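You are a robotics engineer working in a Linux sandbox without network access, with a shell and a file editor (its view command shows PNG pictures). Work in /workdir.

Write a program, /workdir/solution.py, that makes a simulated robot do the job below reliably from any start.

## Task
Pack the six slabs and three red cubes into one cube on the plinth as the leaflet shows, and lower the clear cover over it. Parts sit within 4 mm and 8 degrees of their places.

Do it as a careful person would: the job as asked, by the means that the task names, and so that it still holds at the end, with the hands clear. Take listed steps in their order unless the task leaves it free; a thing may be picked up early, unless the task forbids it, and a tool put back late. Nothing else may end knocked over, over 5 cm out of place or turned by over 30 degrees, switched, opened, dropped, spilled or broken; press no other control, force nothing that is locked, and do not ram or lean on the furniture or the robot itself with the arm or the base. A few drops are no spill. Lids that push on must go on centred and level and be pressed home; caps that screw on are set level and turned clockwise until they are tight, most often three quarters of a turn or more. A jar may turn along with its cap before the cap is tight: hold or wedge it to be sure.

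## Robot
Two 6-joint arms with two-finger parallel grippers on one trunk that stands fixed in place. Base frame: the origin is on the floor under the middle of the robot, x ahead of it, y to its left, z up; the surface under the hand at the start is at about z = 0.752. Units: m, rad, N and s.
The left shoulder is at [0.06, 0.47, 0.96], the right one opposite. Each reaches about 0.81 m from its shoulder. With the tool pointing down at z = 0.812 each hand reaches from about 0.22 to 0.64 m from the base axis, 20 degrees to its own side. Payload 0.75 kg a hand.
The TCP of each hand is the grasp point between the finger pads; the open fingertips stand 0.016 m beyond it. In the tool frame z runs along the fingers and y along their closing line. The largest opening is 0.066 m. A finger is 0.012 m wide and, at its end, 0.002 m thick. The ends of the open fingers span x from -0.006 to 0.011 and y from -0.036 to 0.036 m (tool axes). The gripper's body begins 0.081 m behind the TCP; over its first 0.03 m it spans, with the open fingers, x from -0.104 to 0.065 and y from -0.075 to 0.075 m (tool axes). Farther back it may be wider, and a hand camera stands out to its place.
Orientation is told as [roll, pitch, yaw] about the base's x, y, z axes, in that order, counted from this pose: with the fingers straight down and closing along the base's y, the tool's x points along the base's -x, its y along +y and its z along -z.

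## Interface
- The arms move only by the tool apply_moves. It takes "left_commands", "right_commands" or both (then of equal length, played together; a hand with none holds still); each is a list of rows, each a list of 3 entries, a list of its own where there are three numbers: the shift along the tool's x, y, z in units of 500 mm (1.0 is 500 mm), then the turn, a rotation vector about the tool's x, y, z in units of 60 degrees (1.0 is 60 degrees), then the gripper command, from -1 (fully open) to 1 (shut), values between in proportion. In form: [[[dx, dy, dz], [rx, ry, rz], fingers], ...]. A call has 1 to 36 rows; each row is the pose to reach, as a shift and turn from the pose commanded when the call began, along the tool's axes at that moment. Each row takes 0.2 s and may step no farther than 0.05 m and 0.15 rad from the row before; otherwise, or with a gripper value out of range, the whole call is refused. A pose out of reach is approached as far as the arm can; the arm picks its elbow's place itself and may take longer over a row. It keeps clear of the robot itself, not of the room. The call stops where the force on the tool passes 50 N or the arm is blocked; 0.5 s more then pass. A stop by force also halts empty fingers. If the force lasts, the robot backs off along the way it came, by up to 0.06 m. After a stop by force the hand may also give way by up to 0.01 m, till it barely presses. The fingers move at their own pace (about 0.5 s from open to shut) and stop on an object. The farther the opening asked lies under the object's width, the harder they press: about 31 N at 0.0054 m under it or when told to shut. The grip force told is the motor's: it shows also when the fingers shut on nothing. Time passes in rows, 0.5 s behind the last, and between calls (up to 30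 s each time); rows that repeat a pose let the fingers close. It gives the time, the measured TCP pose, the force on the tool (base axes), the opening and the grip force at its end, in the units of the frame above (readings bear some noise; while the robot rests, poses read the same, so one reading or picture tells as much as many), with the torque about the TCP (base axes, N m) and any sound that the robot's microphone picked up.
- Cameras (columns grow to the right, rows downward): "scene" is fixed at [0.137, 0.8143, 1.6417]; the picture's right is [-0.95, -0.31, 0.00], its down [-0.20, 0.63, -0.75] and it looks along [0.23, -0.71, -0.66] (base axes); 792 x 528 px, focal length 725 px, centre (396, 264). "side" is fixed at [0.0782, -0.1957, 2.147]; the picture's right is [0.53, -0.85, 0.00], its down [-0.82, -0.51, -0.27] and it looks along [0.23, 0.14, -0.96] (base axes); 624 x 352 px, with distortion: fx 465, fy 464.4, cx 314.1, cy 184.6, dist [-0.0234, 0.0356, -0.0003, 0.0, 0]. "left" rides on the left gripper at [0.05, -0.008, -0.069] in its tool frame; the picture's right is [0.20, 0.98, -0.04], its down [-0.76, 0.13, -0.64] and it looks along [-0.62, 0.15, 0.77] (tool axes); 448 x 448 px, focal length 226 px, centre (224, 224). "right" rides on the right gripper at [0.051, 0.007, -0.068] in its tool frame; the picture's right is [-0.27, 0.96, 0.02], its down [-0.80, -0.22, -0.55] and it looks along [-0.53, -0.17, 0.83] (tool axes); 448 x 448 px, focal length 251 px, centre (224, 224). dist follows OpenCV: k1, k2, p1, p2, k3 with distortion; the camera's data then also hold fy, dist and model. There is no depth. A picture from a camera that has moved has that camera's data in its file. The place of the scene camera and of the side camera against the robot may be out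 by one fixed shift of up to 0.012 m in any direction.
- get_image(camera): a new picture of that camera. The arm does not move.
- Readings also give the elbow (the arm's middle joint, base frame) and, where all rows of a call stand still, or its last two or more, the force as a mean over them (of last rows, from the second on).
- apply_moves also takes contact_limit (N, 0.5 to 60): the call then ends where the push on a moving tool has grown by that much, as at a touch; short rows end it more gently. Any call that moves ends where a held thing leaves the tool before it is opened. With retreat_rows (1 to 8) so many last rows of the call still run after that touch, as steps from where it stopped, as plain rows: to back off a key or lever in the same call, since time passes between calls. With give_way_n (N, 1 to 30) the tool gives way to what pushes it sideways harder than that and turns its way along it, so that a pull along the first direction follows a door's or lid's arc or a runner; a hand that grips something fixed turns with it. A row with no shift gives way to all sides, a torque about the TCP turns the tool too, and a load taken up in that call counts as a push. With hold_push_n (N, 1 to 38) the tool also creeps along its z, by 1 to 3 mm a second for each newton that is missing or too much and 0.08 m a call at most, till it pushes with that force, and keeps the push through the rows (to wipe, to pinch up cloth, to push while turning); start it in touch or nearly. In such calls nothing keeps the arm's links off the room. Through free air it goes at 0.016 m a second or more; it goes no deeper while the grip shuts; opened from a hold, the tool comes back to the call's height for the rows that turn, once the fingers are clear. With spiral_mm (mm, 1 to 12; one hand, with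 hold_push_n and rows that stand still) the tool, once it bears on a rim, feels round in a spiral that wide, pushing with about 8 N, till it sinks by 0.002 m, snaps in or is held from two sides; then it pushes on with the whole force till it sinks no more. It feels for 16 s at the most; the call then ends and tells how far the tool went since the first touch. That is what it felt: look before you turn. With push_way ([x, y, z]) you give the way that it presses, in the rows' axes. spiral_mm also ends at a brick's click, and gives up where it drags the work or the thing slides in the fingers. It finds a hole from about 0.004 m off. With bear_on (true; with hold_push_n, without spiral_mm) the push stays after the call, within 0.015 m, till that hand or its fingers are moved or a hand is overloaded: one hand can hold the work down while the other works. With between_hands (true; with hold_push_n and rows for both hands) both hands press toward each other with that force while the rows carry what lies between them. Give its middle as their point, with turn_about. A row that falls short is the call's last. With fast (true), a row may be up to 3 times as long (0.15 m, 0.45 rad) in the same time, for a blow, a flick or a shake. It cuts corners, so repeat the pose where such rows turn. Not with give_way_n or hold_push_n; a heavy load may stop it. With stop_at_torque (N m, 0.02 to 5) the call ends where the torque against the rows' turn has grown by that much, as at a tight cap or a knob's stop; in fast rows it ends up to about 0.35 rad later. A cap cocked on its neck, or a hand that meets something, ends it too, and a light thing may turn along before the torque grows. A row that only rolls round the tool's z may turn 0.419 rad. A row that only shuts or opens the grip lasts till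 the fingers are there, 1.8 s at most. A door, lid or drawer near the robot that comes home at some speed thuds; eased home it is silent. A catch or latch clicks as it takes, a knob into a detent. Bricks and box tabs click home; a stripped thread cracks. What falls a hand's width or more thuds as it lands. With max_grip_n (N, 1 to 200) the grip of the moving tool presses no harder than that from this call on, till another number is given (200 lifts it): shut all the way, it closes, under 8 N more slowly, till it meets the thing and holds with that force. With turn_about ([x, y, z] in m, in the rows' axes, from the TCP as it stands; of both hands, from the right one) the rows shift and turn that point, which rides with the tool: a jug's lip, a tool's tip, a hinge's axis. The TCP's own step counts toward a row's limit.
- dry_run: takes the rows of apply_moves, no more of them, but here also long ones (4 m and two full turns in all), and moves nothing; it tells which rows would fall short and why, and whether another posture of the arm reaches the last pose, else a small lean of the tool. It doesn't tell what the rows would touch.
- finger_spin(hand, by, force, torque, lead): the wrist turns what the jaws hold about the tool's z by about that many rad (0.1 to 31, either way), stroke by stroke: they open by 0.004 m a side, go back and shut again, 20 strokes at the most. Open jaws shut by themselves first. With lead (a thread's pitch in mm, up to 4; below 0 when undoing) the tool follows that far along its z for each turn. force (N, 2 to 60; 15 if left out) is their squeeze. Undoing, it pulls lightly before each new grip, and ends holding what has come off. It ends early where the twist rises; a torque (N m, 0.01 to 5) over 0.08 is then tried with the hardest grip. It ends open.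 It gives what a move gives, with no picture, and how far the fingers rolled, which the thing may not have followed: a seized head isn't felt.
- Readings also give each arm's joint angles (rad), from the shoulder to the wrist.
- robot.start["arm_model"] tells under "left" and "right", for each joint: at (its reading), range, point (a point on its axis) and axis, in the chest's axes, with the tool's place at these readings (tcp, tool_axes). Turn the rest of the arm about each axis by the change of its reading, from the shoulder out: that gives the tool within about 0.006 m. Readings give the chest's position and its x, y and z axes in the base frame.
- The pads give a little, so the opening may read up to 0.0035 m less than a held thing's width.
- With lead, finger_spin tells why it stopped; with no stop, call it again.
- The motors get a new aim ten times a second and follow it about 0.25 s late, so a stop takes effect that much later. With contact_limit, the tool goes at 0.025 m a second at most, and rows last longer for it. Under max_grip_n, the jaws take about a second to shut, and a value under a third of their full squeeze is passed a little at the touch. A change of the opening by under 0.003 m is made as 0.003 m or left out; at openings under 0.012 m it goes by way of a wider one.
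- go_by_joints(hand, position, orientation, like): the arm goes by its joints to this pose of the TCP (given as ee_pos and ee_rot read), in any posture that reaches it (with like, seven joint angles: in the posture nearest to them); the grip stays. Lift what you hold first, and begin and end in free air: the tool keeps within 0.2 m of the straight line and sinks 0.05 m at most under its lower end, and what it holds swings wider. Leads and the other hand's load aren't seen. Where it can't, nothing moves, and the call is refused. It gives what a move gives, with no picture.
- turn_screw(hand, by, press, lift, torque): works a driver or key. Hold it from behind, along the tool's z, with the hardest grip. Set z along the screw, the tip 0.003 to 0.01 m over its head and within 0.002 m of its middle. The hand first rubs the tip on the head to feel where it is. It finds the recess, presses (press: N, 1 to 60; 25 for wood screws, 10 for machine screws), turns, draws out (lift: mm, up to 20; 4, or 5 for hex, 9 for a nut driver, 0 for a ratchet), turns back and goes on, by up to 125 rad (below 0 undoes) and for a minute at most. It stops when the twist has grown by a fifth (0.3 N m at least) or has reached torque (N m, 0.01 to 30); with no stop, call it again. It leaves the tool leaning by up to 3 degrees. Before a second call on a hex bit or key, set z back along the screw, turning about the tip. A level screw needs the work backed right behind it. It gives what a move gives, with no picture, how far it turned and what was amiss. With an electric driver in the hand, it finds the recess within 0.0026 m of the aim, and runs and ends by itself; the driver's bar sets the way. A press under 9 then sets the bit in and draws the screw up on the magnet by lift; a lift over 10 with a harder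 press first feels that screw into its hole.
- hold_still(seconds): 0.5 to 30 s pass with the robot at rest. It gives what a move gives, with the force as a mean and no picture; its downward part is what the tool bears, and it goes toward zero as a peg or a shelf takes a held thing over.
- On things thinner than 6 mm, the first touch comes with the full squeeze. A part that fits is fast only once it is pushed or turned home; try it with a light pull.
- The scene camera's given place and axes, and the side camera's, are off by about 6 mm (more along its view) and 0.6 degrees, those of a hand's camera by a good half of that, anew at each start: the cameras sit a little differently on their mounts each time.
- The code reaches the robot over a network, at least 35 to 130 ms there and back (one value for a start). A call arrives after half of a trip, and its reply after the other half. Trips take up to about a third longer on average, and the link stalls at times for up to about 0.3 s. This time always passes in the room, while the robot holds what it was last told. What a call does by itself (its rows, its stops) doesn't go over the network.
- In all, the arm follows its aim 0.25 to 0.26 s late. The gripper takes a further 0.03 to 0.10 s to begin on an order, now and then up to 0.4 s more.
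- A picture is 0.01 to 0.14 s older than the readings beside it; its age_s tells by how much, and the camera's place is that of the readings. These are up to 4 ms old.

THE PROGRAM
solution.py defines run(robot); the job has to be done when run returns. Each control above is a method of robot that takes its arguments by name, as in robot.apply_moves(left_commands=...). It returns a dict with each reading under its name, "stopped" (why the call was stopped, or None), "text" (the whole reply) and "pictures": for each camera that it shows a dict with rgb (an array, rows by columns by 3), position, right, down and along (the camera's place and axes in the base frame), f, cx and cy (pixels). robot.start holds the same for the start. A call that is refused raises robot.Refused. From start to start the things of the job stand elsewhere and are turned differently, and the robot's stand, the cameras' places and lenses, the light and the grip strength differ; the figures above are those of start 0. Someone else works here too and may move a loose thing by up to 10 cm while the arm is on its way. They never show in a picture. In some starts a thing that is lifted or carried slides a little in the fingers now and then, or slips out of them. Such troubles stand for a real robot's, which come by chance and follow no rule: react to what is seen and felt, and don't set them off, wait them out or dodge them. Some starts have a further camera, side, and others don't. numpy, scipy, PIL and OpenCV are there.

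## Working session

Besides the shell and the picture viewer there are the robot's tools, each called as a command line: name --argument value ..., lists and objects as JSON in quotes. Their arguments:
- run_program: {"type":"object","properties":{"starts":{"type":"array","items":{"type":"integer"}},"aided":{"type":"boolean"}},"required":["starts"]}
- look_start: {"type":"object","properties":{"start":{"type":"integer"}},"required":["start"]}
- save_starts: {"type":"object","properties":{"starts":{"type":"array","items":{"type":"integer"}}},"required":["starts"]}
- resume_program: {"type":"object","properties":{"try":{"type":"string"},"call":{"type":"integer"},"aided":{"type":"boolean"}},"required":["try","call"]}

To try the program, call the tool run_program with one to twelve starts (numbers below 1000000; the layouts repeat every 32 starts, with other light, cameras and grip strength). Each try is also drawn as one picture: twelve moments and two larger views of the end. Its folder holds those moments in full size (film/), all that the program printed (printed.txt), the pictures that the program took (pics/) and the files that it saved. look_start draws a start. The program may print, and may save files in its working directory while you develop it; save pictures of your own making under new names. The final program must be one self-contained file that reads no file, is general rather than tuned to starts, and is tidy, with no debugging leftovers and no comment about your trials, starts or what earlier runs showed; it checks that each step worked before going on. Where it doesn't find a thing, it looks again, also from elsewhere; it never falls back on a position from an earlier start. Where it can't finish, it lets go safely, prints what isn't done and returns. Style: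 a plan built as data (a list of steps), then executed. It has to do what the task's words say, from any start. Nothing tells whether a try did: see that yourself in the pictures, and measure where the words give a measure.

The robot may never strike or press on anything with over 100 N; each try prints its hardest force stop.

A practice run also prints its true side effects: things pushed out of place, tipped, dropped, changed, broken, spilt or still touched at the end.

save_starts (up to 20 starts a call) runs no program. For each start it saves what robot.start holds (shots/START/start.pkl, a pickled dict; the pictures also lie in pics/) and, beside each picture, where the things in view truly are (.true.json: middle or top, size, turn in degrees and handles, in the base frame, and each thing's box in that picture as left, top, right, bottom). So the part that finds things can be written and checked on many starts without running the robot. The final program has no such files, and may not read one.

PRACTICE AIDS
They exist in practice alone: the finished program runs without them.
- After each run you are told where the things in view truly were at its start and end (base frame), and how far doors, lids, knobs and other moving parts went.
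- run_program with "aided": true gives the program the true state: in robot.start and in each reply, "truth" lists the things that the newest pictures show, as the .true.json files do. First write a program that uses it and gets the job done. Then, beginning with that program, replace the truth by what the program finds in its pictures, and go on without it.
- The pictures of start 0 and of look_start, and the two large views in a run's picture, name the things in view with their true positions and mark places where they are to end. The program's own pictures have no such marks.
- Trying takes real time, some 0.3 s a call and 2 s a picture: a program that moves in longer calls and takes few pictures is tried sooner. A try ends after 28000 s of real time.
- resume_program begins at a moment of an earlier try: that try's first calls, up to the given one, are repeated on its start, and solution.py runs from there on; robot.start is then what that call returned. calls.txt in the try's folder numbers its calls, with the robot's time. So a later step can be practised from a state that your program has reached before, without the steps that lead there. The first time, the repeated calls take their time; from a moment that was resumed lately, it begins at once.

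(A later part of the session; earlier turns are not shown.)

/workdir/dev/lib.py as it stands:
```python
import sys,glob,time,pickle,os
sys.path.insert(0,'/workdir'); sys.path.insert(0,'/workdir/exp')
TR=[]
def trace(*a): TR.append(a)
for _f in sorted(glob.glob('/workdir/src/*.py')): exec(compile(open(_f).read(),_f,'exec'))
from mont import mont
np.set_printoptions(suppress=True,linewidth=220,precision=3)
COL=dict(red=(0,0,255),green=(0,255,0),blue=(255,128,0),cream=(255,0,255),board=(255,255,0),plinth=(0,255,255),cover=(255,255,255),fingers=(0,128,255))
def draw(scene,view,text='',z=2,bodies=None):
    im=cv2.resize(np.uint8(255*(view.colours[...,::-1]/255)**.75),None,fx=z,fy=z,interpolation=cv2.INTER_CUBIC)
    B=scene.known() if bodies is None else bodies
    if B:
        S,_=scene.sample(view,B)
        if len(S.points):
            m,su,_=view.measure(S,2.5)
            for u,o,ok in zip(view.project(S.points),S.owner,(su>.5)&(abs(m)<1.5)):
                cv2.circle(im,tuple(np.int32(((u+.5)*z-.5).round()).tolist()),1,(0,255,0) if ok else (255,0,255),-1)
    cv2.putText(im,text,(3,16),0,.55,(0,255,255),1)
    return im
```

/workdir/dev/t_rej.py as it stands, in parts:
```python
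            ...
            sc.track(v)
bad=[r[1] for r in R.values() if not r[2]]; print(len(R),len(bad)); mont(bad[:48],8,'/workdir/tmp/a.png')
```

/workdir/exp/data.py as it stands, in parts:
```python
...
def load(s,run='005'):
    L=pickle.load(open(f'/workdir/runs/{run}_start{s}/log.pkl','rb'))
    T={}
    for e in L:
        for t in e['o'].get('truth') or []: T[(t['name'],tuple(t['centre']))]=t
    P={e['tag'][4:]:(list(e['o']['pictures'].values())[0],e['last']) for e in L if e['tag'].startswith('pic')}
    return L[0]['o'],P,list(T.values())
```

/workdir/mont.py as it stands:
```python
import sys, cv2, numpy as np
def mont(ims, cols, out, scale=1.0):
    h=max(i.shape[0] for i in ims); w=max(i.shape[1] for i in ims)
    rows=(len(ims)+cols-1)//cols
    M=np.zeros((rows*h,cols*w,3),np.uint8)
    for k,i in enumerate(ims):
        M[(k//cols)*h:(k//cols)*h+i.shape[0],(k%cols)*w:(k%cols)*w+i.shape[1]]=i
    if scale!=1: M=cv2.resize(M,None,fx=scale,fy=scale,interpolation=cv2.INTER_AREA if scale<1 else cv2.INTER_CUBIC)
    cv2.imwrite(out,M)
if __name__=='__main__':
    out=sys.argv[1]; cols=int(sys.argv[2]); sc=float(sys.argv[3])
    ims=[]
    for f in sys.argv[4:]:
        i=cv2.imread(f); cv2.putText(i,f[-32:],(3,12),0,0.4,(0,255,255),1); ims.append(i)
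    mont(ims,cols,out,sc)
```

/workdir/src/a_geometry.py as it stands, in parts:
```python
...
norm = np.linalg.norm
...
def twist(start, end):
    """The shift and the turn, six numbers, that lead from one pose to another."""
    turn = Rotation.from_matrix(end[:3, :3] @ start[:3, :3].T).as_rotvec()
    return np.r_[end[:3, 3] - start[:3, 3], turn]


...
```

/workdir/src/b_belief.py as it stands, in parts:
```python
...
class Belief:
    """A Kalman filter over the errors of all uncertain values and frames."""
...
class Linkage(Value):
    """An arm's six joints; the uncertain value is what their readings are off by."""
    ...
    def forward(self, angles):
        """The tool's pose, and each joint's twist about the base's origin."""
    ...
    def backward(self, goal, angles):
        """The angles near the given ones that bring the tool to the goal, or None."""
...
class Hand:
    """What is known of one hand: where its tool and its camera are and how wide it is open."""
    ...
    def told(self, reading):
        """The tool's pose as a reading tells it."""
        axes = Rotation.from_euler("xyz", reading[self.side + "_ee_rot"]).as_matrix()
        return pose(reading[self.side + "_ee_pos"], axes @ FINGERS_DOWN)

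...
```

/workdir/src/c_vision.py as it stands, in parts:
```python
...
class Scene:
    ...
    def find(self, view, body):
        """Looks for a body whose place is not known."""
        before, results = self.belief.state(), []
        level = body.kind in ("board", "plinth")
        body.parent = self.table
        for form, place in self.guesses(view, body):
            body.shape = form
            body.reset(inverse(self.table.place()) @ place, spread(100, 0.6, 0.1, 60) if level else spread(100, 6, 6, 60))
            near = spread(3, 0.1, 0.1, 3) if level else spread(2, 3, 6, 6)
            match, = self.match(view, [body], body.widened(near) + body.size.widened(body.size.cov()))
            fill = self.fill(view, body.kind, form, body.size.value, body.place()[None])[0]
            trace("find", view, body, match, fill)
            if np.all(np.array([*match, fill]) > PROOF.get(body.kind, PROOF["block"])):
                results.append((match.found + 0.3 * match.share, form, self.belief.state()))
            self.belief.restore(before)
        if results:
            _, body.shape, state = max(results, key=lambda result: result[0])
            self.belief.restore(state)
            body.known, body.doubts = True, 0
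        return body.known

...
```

```bash
cd /workdir && sed -i 's/np.array(\[\*match, fill\]) > PROOF/np.array([*match, fill]) >= PROOF/' src/c_vision.py && cat > dev/a_ctrl.py <<'E'
import pickle,numpy as np,sys,glob
np.set_printoptions(suppress=True,linewidth=220,precision=1)
Ls=[pickle.load(open(f,'rb')) for f in sorted(glob.glob(f'/workdir/runs/{sys.argv[1]}_start*/log.pkl'))]; L=sum(Ls,[])
for t in sorted({e['tag'] for e in L}):
    E=np.array([e['err'] for e in L if e['tag']==t]); Q=np.array([e['q']-e['target'] for e in L if e['tag']==t])*1e3
    xy=np.linalg.norm(E[:,:2],axis=1)*1e3
    print(f'{t:14s} xy rms {np.sqrt((xy**2).mean()):.2f} max {xy.max():.1f}  z {E[:,2].mean()*1e3:.1f}+-{E[:,2].std()*1e3:.1f} rot {np.degrees(np.linalg.norm(E[:,3:],axis=1)).mean():.2f} q',Q.mean(0),Q.std(0))
for L in Ls:
  for d in(0,1):
    print(d,end=' ')
    for j in range(6):
        a=np.array([(e['q']-e['cmd'])[j] for e in L if e['fw'][j]==d and abs(e['run'][j])>.008 and 'dither' not in e['tag']])*1e3
        print(f'{a.mean():6.1f}+-{a.std():.1f} ({len(a)})' if len(a) else '-',end='  ')
    print()
for e in Ls[2][44:76]: print(f"{e['tag']:12s}",'run',e['run']*1e3,'lag',(e['q']-e['cmd'])*1e3,'err',e['err'][:3]*1e3)
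E
python3 dev/a_ctrl.py 006
```

```text
0 s0           xy rms 1.20 max 2.8  z -0.2+-0.7 rot 0.32 q [ 0.2  1.1 -1.3 -0.2  0.2  1.2] [1.8 3.1 5.4 2.8 4.8 4. ]
0 s0 again     xy rms 1.12 max 2.7  z -0.5+-0.9 rot 0.26 q [ 0.4  0.8  0.4 -0.7 -1.1  0.9] [1.2 2.4 5.  2.2 4.2 3.2]
0 s1           xy rms 1.13 max 2.7  z -0.2+-1.0 rot 0.27 q [ 0.1  0.2  0.4 -0.8 -0.   0.3] [1.1 3.  6.4 2.1 5.1 3.3]
0 s1 again     xy rms 1.08 max 2.9  z -0.5+-1.0 rot 0.24 q [ 0.1  0.6  0.9 -1.2 -0.2  0.3] [1.  2.6 5.2 2.  4.3 2.8]
0 s2           xy rms 1.37 max 2.5  z -0.2+-1.1 rot 0.26 q [ 0.5 -1.1  3.  -1.  -1.8  0.5] [2.  3.1 5.8 2.4 4.7 3.7]
0 s2 again     xy rms 1.25 max 2.1  z 0.2+-0.8 rot 0.22 q [ 0.2 -0.4  0.  -0.7  0.1  0.4] [1.6 2.3 4.9 1.5 3.7 3.1]
0 s3           xy rms 1.43 max 3.8  z -0.5+-1.4 rot 0.32 q [-0.3  0.5  0.9 -0.2  0.1  0.8] [1.3 2.5 4.4 2.1 4.7 2.8]
0 s3 again     xy rms 1.54 max 4.5  z 0.1+-1.3 rot 0.30 q [ 0.2  0.8 -2.  -0.6  0.5  0.3] [1.2 2.  5.3 2.  4.4 2.6]
0 s4           xy rms 1.14 max 2.2  z 0.1+-1.0 rot 0.26 q [-0.2  0.6 -1.5 -0.1  1.  -0.2] [1.4 3.1 5.1 2.3 4.5 2.7]
0 s4 again     xy rms 1.08 max 2.8  z -0.1+-0.9 rot 0.26 q [ 0.4  0.5 -0.5 -1.7  0.1  0.9] [0.9 2.1 3.8 1.8 3.7 2.8]
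1 s0           xy rms 1.32 max 3.3  z -0.6+-1.3 rot 0.27 q [-0.5  1.3 -0.4 -0.3 -1.1 -0.6] [1.4 2.8 6.2 2.  4.5 2.9]
1 s1           xy rms 0.87 max 1.8  z -1.2+-0.7 rot 0.27 q [ 0.6  1.8  1.  -0.7 -1.2  0.4] [1.1 2.7 4.2 2.5 3.9 3.1]
1 s2           xy rms 1.28 max 2.4  z 0.3+-1.1 rot 0.24 q [ 0.3  0.9 -2.5 -0.4  1.6 -0.5] [1.4 3.  6.4 2.2 4.2 2.5]
1 s3           xy rms 1.23 max 2.9  z -0.7+-1.3 rot 0.27 q [ 0.3  1.4 -0.1 -0.7 -1.3  0.1] [1.1 3.1 5.8 2.7 4.7 2.9]
1 s4           xy rms 1.27 max 2.9  z 0.1+-1.1 rot 0.29 q [ 1.   0.4 -1.1 -1.5  1.4  1.9] [1.5 2.7 4.8 2.6 3.7 2.9]
2 s0           xy rms 1.35 max 3.2  z -0.1+-1.2 rot 0.35 q [-0.3  0.2 -0.  -0.3  1.   0.1] [1.7 4.1 6.9 2.6 6.5 3.2]
2 s0 dither    xy rms 2.55 max 5.0  z -3.3+-1.6 rot 0.60 q [ 0.4  3.9  4.1 -0.8  1.4  0. ] [0.9 2.4 5.9 1.5 3.2 1.6]
2 s1           xy rms 1.01 max 2.2  z -0.1+-1.1 rot 0.26 q [ 0.4  0.6 -0.8 -0.6  1.9  0.2] [1.1 2.3 4.9 2.4 5.2 2.5]
2 s1 dither    xy rms 2.37 max 3.9  z -3.2+-1.6 rot 0.56 q [ 0.5  3.7  4.1 -0.7  1.1  0. ] [0.9 1.9 4.4 1.8 2.8 2.5]
2 s2           xy rms 1.43 max 3.3  z -0.2+-1.5 rot 0.31 q [ 0.4  1.8 -2.6 -0.3  1.8 -0.1] [1.4 2.6 4.3 2.4 3.8 3. ]
2 s2 dither    xy rms 2.33 max 5.8  z 0.8+-2.0 rot 0.39 q [ 0.7  0.6 -4.  -0.8  0.1  0.7] [0.8 3.8 7.5 2.  3.7 2. ]
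2 s3           xy rms 1.20 max 2.1  z -0.2+-1.1 rot 0.29 q [ 0.4 -0.1  0.9 -1.2 -1.2  1.4] [1.5 3.  6.2 2.5 6.2 2.6]
2 s3 dither    xy rms 2.55 max 5.0  z -2.9+-1.5 rot 0.57 q [ 0.5  3.   4.7 -1.1  1.7  0.6] [1.  3.  4.4 2.2 2.9 2.1]
2 s4           xy rms 1.29 max 2.6  z 0.0+-1.3 rot 0.25 q [ 0.4  0.1 -0.2 -0.4  0.3  0.7] [1.7 2.6 6.2 2.4 4.8 3.4]
2 s4 dither    xy rms 2.27 max 4.1  z 1.3+-2.1 rot 0.40 q [ 0.7 -1.4 -1.9 -0.9  0.7  0.5] [1.2 4.1 8.2 2.1 2.7 2.5]
far            xy rms 1.24 max 2.8  z 0.4+-0.9 rot 0.25 q [ 0.  -1.1  0.6  0.2 -0.2  0.1] [1.4 3.9 7.1 2.7 4.8 2.7]
0    1.8+-1.4 (16)    51.9+-3.1 (19)    15.9+-4.6 (30)     3.1+-2.6 (20)     4.0+-5.1 (162)     3.7+-3.6 (38)  
1   -1.9+-1.6 (16)     5.5+-3.3 (133)    -1.6+-5.8 (142)    -2.0+-1.9 (27)    -4.8+-4.5 (12)    -3.6+-2.7 (88)  
0    0.8+-1.0 (16)    48.1+-3.1 (16)    18.6+-6.8 (31)     3.4+-2.6 (23)     2.1+-4.6 (159)     3.0+-3.2 (37)  
1   -3.5+-1.2 (17)     6.0+-3.1 (133)     0.1+-5.3 (127)    -1.9+-2.4 (30)    -7.6+-4.8 (18)    -3.6+-3.0 (90)  
0    1.6+-1.2 (15)    49.4+-3.1 (16)    14.0+-6.2 (26)     3.4+-2.4 (27)     3.6+-4.6 (159)     3.9+-3.0 (37)  
1   -0.9+-1.3 (19)     7.6+-3.2 (136)    -3.8+-5.9 (127)    -2.4+-2.4 (26)    -3.8+-4.0 (14)    -2.2+-2.7 (81)  
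1 s4         run [  2.  -10.6  17.1   6.  -11.1   8. ] lag [-1.3 50.8 -5.  -4.1  4.4  0. ] err [ 0.6 -0.7  0. ]
far          run [ -2.1  32.8  44.9   7.6 -77.7  -5.9] lag [ 1.4  4.9  0.2 -3.1  2.7  0.7] err [-0.1  0.3 -0.1]
2 s0         run [ -0.9  12.5  29.8   0.1 -47.3   4.7] lag [  2.   11.8 -11.8  -3.2  12.9  -5.8] err [ 0.1 -0.7 -0.3]
2 s0 dither  run [0. 0. 0. 0. 0. 0.] lag [ 1.1 10.6  5.5 -1.2  5.1  2.4] err [-1.8  2.9 -4.5]
2 s1         run [  0.8  27.7   4.   -1.3 -45.7  -3.8] lag [ 0.6  8.  -0.9  0.9  7.3  0.8] err [ 0.4  1.9 -1.4]
2 s1 dither  run [0. 0. 0. 0. 0. 0.] lag [ 1.   8.8  1.6 -0.3  0.1 -1.3] err [-1.1  1.5 -2.5]
2 s2         run [ 7.2 -0.7 -7.8 -5.6  5.5 11.8] lag [-0.5 48.2  9.3  3.3 -0.  -4.6] err [ 0.3 -0.7  1.1]
2 s2 dither  run [0. 0. 0. 0. 0. 0.] lag [ 1.6 46.5  8.1  1.2  3.2 -0. ] err [ 0.1 -1.9  2.3]
2 s3         run [  1.5  11.5  12.1  -2.7 -15.7   1. ] lag [-2.3  8.2 -6.5  3.6  3.6 -3.6] err [ 1.3 -0.7  0.2]
2 s3 dither  run [0. 0. 0. 0. 0. 0.] lag [ 0.5  8.1  2.5 -4.   1.6  2.2] err [-0.5  2.4 -2.2]
2 s4         run [ -3.3   1.2 -10.5  10.4   6.7  -7.8] lag [ 4.5  8.2 15.3 -5.2 -3.8  7.9] err [-1.2 -0.2 -0.7]
2 s4 dither  run [0. 0. 0. 0. 0. 0.] lag [ 1.4  9.5 10.3 -0.2  0.3  1.8] err [ 0.1 -1.2  0. ]
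far          run [ -2.7  32.5  50.1   9.  -78.5 737.6] lag [ 3.1  2.4  5.4 -2.5 -2.9  0.3] err [-1.2  0.   0. ]
0 s0         run [  4.1  18.3  18.  -18.2 -39.1  15.2] lag [-2.2  9.3 -3.7  2.7  8.5 -0.6] err [ 0.4  1.3 -1.1]
0 s0 again   run [ 1.  -3.   1.8  2.5 -5.4 -2.1] lag [-1.  51.6 -1.3 -6.   7.3  5.2] err [-0.3  1.1 -1.4]
0 s1         run [  0.2  29.8   8.7   5.2 -40.1  -1.4] lag [-1.2  6.1 -2.5 -4.5  6.5  0.9] err [-0.   0.2  0.6]
0 s1 again   run [-0.1  1.1 -0.   0.8 -1.7  1. ] lag [-1.3  8.2 -2.2 -5.1  6.2 -3. ] err [-0.   0.5 -0.8]
0 s2         run [  2.5  17.5 -36.2  -0.8  26.4  -0.3] lag [-2.3  5.3 18.2  2.4 -3.6  3.1] err [ 0.4  1.2 -0.2]
0 s2 again   run [ 1.   1.7 -4.   2.   0.3 -1.2] lag [-1.8 11.5  6.2 -2.2  5.8  2.4] err [ 0.1 -0.2 -0.1]
0 s3         run [  0.1  -0.   24.3   1.6 -33.7  -3.2] lag [ 0.5 11.3 -8.7 -1.9  7.7  6.3] err [-0.8 -1.2 -0.9]
0 s3 again   run [-1.8 -4.9  6.2 -1.9 -2.4 -4.4] lag [ 2.5 50.  -3.8  3.5  4.8 -0.6] err [-0.2 -0.2 -0.1]
0 s4         run [ -5.4  -7.4  13.9   5.9 -14.   -9.2] lag [ 4.2 51.2 -5.  -4.3  2.9  4.7] err [-0.8 -1.2 -0.5]
0 s4 again   run [-2.6 -1.2  0.6  0.6  3.1 -2.8] lag [ 3.  49.4 -2.4 -3.4  0.1  3.1] err [-1.3  0.7 -0.3]
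far          run [ -41.    26.4   52.9    8.7  -79.2 1189. ] lag [ 2.  10.4 -6.4 -0.2  1.9 -2.4] err [-0.4 -1.1 -1.6]
1 s0         run [  6.9   0.9  44.7 -24.6 -31.9  17.3] lag [-0.9 11.9 -6.7  7.6  4.5 -7.5] err [-0.8 -0.3 -1.9]
1 s1         run [ -2.3  19.7  25.7   6.  -49.1   8. ] lag [ 2.6  8.4 -3.2 -4.1  5.6 -2.2] err [-0.9  0.7 -1.1]
1 s2         run [  2.   -9.6  14.5   6.  -11.9   8. ] lag [-1.3 48.9 -4.4 -5.   2.9 -2.8] err [ 0.4 -0.2  0.4]
1 s3         run [  2.   11.7   3.8   6.  -14.9   8. ] lag [-2.3  3.6  9.  -1.4 -5.7 -6.8] err [-0.7  1.4 -1.6]
1 s4         run [  2.    6.6 -18.4   6.   13.8   8. ] lag [ 0.1  3.9 21.3 -3.2 -6.6 -1.4] err [-1.1  0.2 -0.2]
far          run [   33.5    27.4    51.5    13.3   -78.8 -1768.7] lag [ 0.2  5.9 -1.8 -0.6  5.5  0.3] err [-2.   0.7 -0.5]
2 s0         run [ -3.6  26.4   0.4   4.2 -38.4   1.7] lag [ 2.3  4.9  6.9 -5.3  3.5 -4.2] err [-1.3  2.8 -2.3]
2 s0 dither  run [0. 0. 0. 0. 0. 0.] lag [ 1.   9.7  5.9 -0.2  2.2  0.1] err [-1.8  3.3 -4.6]
```

```bash
cd /workdir && cat > dev/a_read.py <<'E'
from lib import *
L=pickle.load(open('/workdir/runs/004_start2/log.pkl','rb')); st=L[0]['o']; be=Belief(); h=Hand(be,st,'left')
np.set_printoptions(precision=1)
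D=[]
for e in L:
    o=e['o']
    if 'left_ee_pos' in o and 'left' in e['qc']:
        q=np.array(o['left_joint angles'])[Linkage.JOINTS]; a=h.linkage.backward(h.told(o),q); D.append(np.r_[(a-q),twist(h.linkage.forward(q)[0],h.told(o))]*1e3)
        if 60<len(D)<90: print(e['tag'][:14].ljust(14),(q-e['qc']['left'])*1e3,(a-e['qc']['left'])*1e3,D[-1][6:])
D=np.array(D); print(len(D),D.mean(0),D.std(0))
E
python3 dev/a_read.py
```

```text
ramp 1         [-0.8 49.5  1.2  0.   1.9  3.4] [-0.2 48.5  2.1 -0.1  2.3  3.4] [-0.4  0.   0.2  0.4  0.2 -0.7]
ramp 1         [-0.8 48.5  1.2  0.   1.9  3.4] [-0.4 49.1  2.  -0.1  1.9  3.2] [-0.3  0.1 -0.5  1.2  0.8 -0.7]
ramp 1         [-0.8 45.5  1.2  0.   1.9  3.4] [-0.4 46.1  2.  -0.1  1.9  3.2] [-0.3  0.1 -0.5  1.2  0.8 -0.7]
ramp 1         [-0.8 42.5  1.2  0.  -1.1  3.4] [-0.4 43.2  1.7 -0.1 -1.   3.2] [-0.3  0.1 -0.6  1.2  0.8 -0.7]
ramp 1         [-0.8 39.5  2.2  0.  -1.1  3.4] [-0.3 40.2  2.5 -0.1 -0.7  3.3] [-0.3  0.  -0.5  1.2  0.8 -0.7]
ramp 1         [-0.8 36.5  2.2  0.  -1.1  3.4] [-0.3 37.2  2.5 -0.1 -0.7  3.3] [-0.3  0.  -0.5  1.2  0.8 -0.7]
ramp 1         [-0.8 33.5  2.2  0.  -5.1  3.4] [ 0.3 33.6  4.  -0.2 -4.6  3.9] [-0.8  0.2 -0.6  2.   1.4 -0.7]
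ramp 1         [-0.8 30.5  4.2  0.  -1.1  3.4] [ 0.2 32.2  2.9 -0.1 -0.   3.8] [-0.4 -0.3 -0.5  1.2  0.8 -0.7]
ramp 1         [-0.8 27.5  4.2  0.   0.9  3.4] [ 0.1 28.1  4.8 -0.1  0.1  3.8] [-0.4 -0.2 -0.5  0.4  0.2 -0.7]
ramp 1         [-0.8 24.5  4.2  0.  -1.1  3.4] [ 0.3 25.9  3.3 -0.1 -0.2  3.9] [-0.5 -0.3 -0.5  1.2  0.8 -0.7]
ramp 1         [-0.8 21.5  4.2  0.  -1.1  3.4] [ 0.4 23.2  2.8 -0.1  0.   4.1] [-0.5 -0.4 -0.5  1.2  0.8 -0.7]
ramp 1         [-0.8 18.5  4.2  0.   1.9  3.4] [ 0.3 20.4  2.1 -0.1  4.5  3.9] [-0.5 -0.3 -0.4  2.   1.4 -0.7]
ramp 1         [-0.8 15.5  4.2  0.   1.9  3.4] [ 0.5 17.2  2.5 -0.1  4.4  4.1] [-0.6 -0.3 -0.4  2.   1.4 -0.7]
ramp 1         [-0.8 12.5  4.2  0.  -3.1  3.4] [ 0.6 13.2  4.9 -0.1 -3.2  4.2] [-0.7 -0.2 -0.6  1.2  0.8 -0.7]
ramp 1         [-0.8  9.5  4.2  0.  -6.1  3.4] [ 0.1 10.1  4.5 -0.2 -6.6  3.7] [-0.4 -0.2 -0.4  0.4  0.1 -0.7]
ramp 1         [-0.8  6.5  4.2  2.  -6.1  3.4] [-0.3  7.   5.   2.  -7.   2.6] [-0.3 -0.1 -0.5  0.4  0.2 -1.3]
ramp 1         [-0.8  7.5  6.2  2.  -1.1  1.4] [-0.6  7.3  5.7  2.  -2.   2.3] [ 0.1 -0.3  0.2 -1.3 -0.9  0.7]
ramp 1         [-0.8  6.5  6.2  2.  -1.1  1.4] [-0.5  6.3  5.5  2.1  0.1  2.4] [-0.2 -0.1  0.3  0.3  0.3  0.7]
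ramp 1         [-0.8  4.5  6.2  2.  -1.1  1.4] [-0.6  3.4  6.4  2.1 -0.9  2.3] [-0.1 -0.1  0.5 -0.5 -0.3  0.7]
ramp 1         [-0.8  1.5  6.2  2.  -5.1  1.4] [-0.4  2.7  4.8  2.  -3.5  2.5] [-0.2 -0.1 -0.2  1.1  0.9  0.7]
ramp 1         [-0.8  5.5  6.2  2.   1.9  1.4] [-0.9  5.3  8.7  2.1  1.   2. ] [-0.3  0.4 -0.6  1.   0.9  0.7]
ramp 1         [-0.8  4.5  6.2  2.   1.9  1.4] [-0.9  5.6  6.7  2.1  1.7  1.9] [-0.1  0.2 -0.7  1.   1.   0.7]
ramp 1         [-0.8  3.5  6.2  2.  -5.1  1.4] [-0.6  4.3  4.7  2.1 -3.   2.3] [-0.2 -0.1  0.   1.1  0.9  0.7]
ramp 1         [-0.8  5.5  6.2  2.   0.9  1.4] [-0.5  6.2  6.1  2.2  2.7  2.4] [-0.4  0.2 -0.3  1.8  1.6  0.7]
ramp 1         [-0.8  4.5  6.2  2.   0.9  1.4] [-0.2  4.5  7.2  2.2  0.3  2.6] [-0.4 -0.1 -0.3  0.2  0.4  0.7]
ramp 1         [-0.8  2.5  6.2  2.  -5.1  1.4] [-0.4  2.5  6.4  2.2 -3.9  2.4] [-0.4  0.1 -0.1  1.   1.   0.7]
ramp 2         [-0.8  8.5  9.2  2.  -5.1  1.4] [-0.2  8.7  8.2  2.2 -2.9  2.6] [-0.4 -0.1  0.2  1.   1.   0.7]
ramp 2         [-0.8  9.5 10.2  2.  -1.1  1.4] [-0.3  9.9 10.8  1.2 -0.7  2.9] [-0.3  0.2 -0.4  1.6  0.2  0.7]
ramp 2         [-0.8  9.5  8.2  2.   3.9  3.4] [-0.3  9.8  9.   1.1  4.2  2.9] [-0.3  0.2 -0.4  1.6  0.2 -1.3]
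407 [ 0.4  0.2  0.2 -0.2  0.3  0.5 -0.2 -0.  -0.2  0.6  0.2 -0.1] [0.6 0.8 1.2 0.8 1.3 0.9 0.3 0.3 0.3 1.1 1.  1. ]
```

```bash
cd /workdir && sed -n '/^def run/,$p' runs/004_start2/solution.py; cat > dev/a_read.py <<'E'
from lib import *
L=pickle.load(open('/workdir/runs/004_start2/log.pkl','rb')); st=L[0]['o']; be=Belief(); h=Hand(be,st,'left')
import collections
D=collections.defaultdict(list)
for e in L:
    o=e['o']
    if 'left_ee_pos' in o and 'left' in e['qc'] and 'ramp' in e['tag']:
        q=np.array(o['left_joint angles'])[Linkage.JOINTS]; a=h.linkage.backward(h.told(o),q); D[e['tag']].append(np.r_[(a+q)/2,e['qc']['left']]*1e3)
im=np.full((1200,1500,3),255,np.uint8)
for i,(t,A) in enumerate(D.items()):
    A=np.array(A)
    for j in range(6):
        y0=j*200+100; x=i*250+np.arange(len(A))*240/len(A); m=(A[:,6+j].max()+A[:,6+j].min())/2; sc=min(4,80/max(1,np.abs(A[:,[j,6+j]]-m).max()))
        for c,col in((6+j,(0,0,255)),(j,(0,0,0))): cv2.polylines(im,[np.int32(np.c_[x,y0-(A[:,c]-m)*sc])],False,col,1)
        cv2.putText(im,f'{t} j{j} {1/sc*100:.0f}/100px',(i*250,j*200+14),0,.45,(255,0,0))
cv2.imwrite('/workdir/tmp/a.png',im)
E
python3 dev/a_read.py
```

```text
def run(robot):
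    g=JRig(robot); D=np.radians; h='left'; E=np.eye(6)
    try:
        g.home('right',[0.36,-0.35,0.98],ori(D(20)))
        g.home(h,[0.36,0.25,0.98],ori(D(-30)))
        g.to(h,[0.375,0.065,0.86],ori(D(-52))); g.pic(h,'ref')
        for j,(st,n) in enumerate([(1,18),(3,24),(3,18),(2,18),(2,21),(2,18)]):
            for sg in (-1,1):
                for k in range(n):
                    g.rows(h,[g.qc[h]+E[j]*sg*st/1000],f'ramp {j}')
                    if k%3==2: g.pic(h,f'ramp {j}')
        q0=g.qc[h].copy()
        for j,c,As in [(1,-0.022,[.02,.024,.028,.032,.036,.04,.044]),(2,0,[.012,.016,.02,.024,.028]),(4,0,[.008,.011,.014,.017])]:
            g.rows(h,[q0+E[j]*c],f'pulse {j} 0')
            for A in As:
                for sg in(-1,1):
                    for k in range(3):
                        b=g.qc[h].copy(); g.rows(h,[b+E[j]*sg*A,b],f'pulse {j} {sg*A}')
        for n in (1,3,8):
            for size in (5,10,20,40):
                for rep in range(2):
                    d=np.array([.3,1,-1,1,1,1]); 
                    g.rows(h,[q0-d*0.04,q0-d*0.08,q0-d*0.12],'back')
                    g.rows(h,[q0-d*0.08,q0-d*0.05,q0-d*size/1000],'pre')
                    g.rows(h,[q0-d*size/1000*(1-k/n) for k in range(1,n+1)],f'app {n} {size}')
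    finally: g.save()
```

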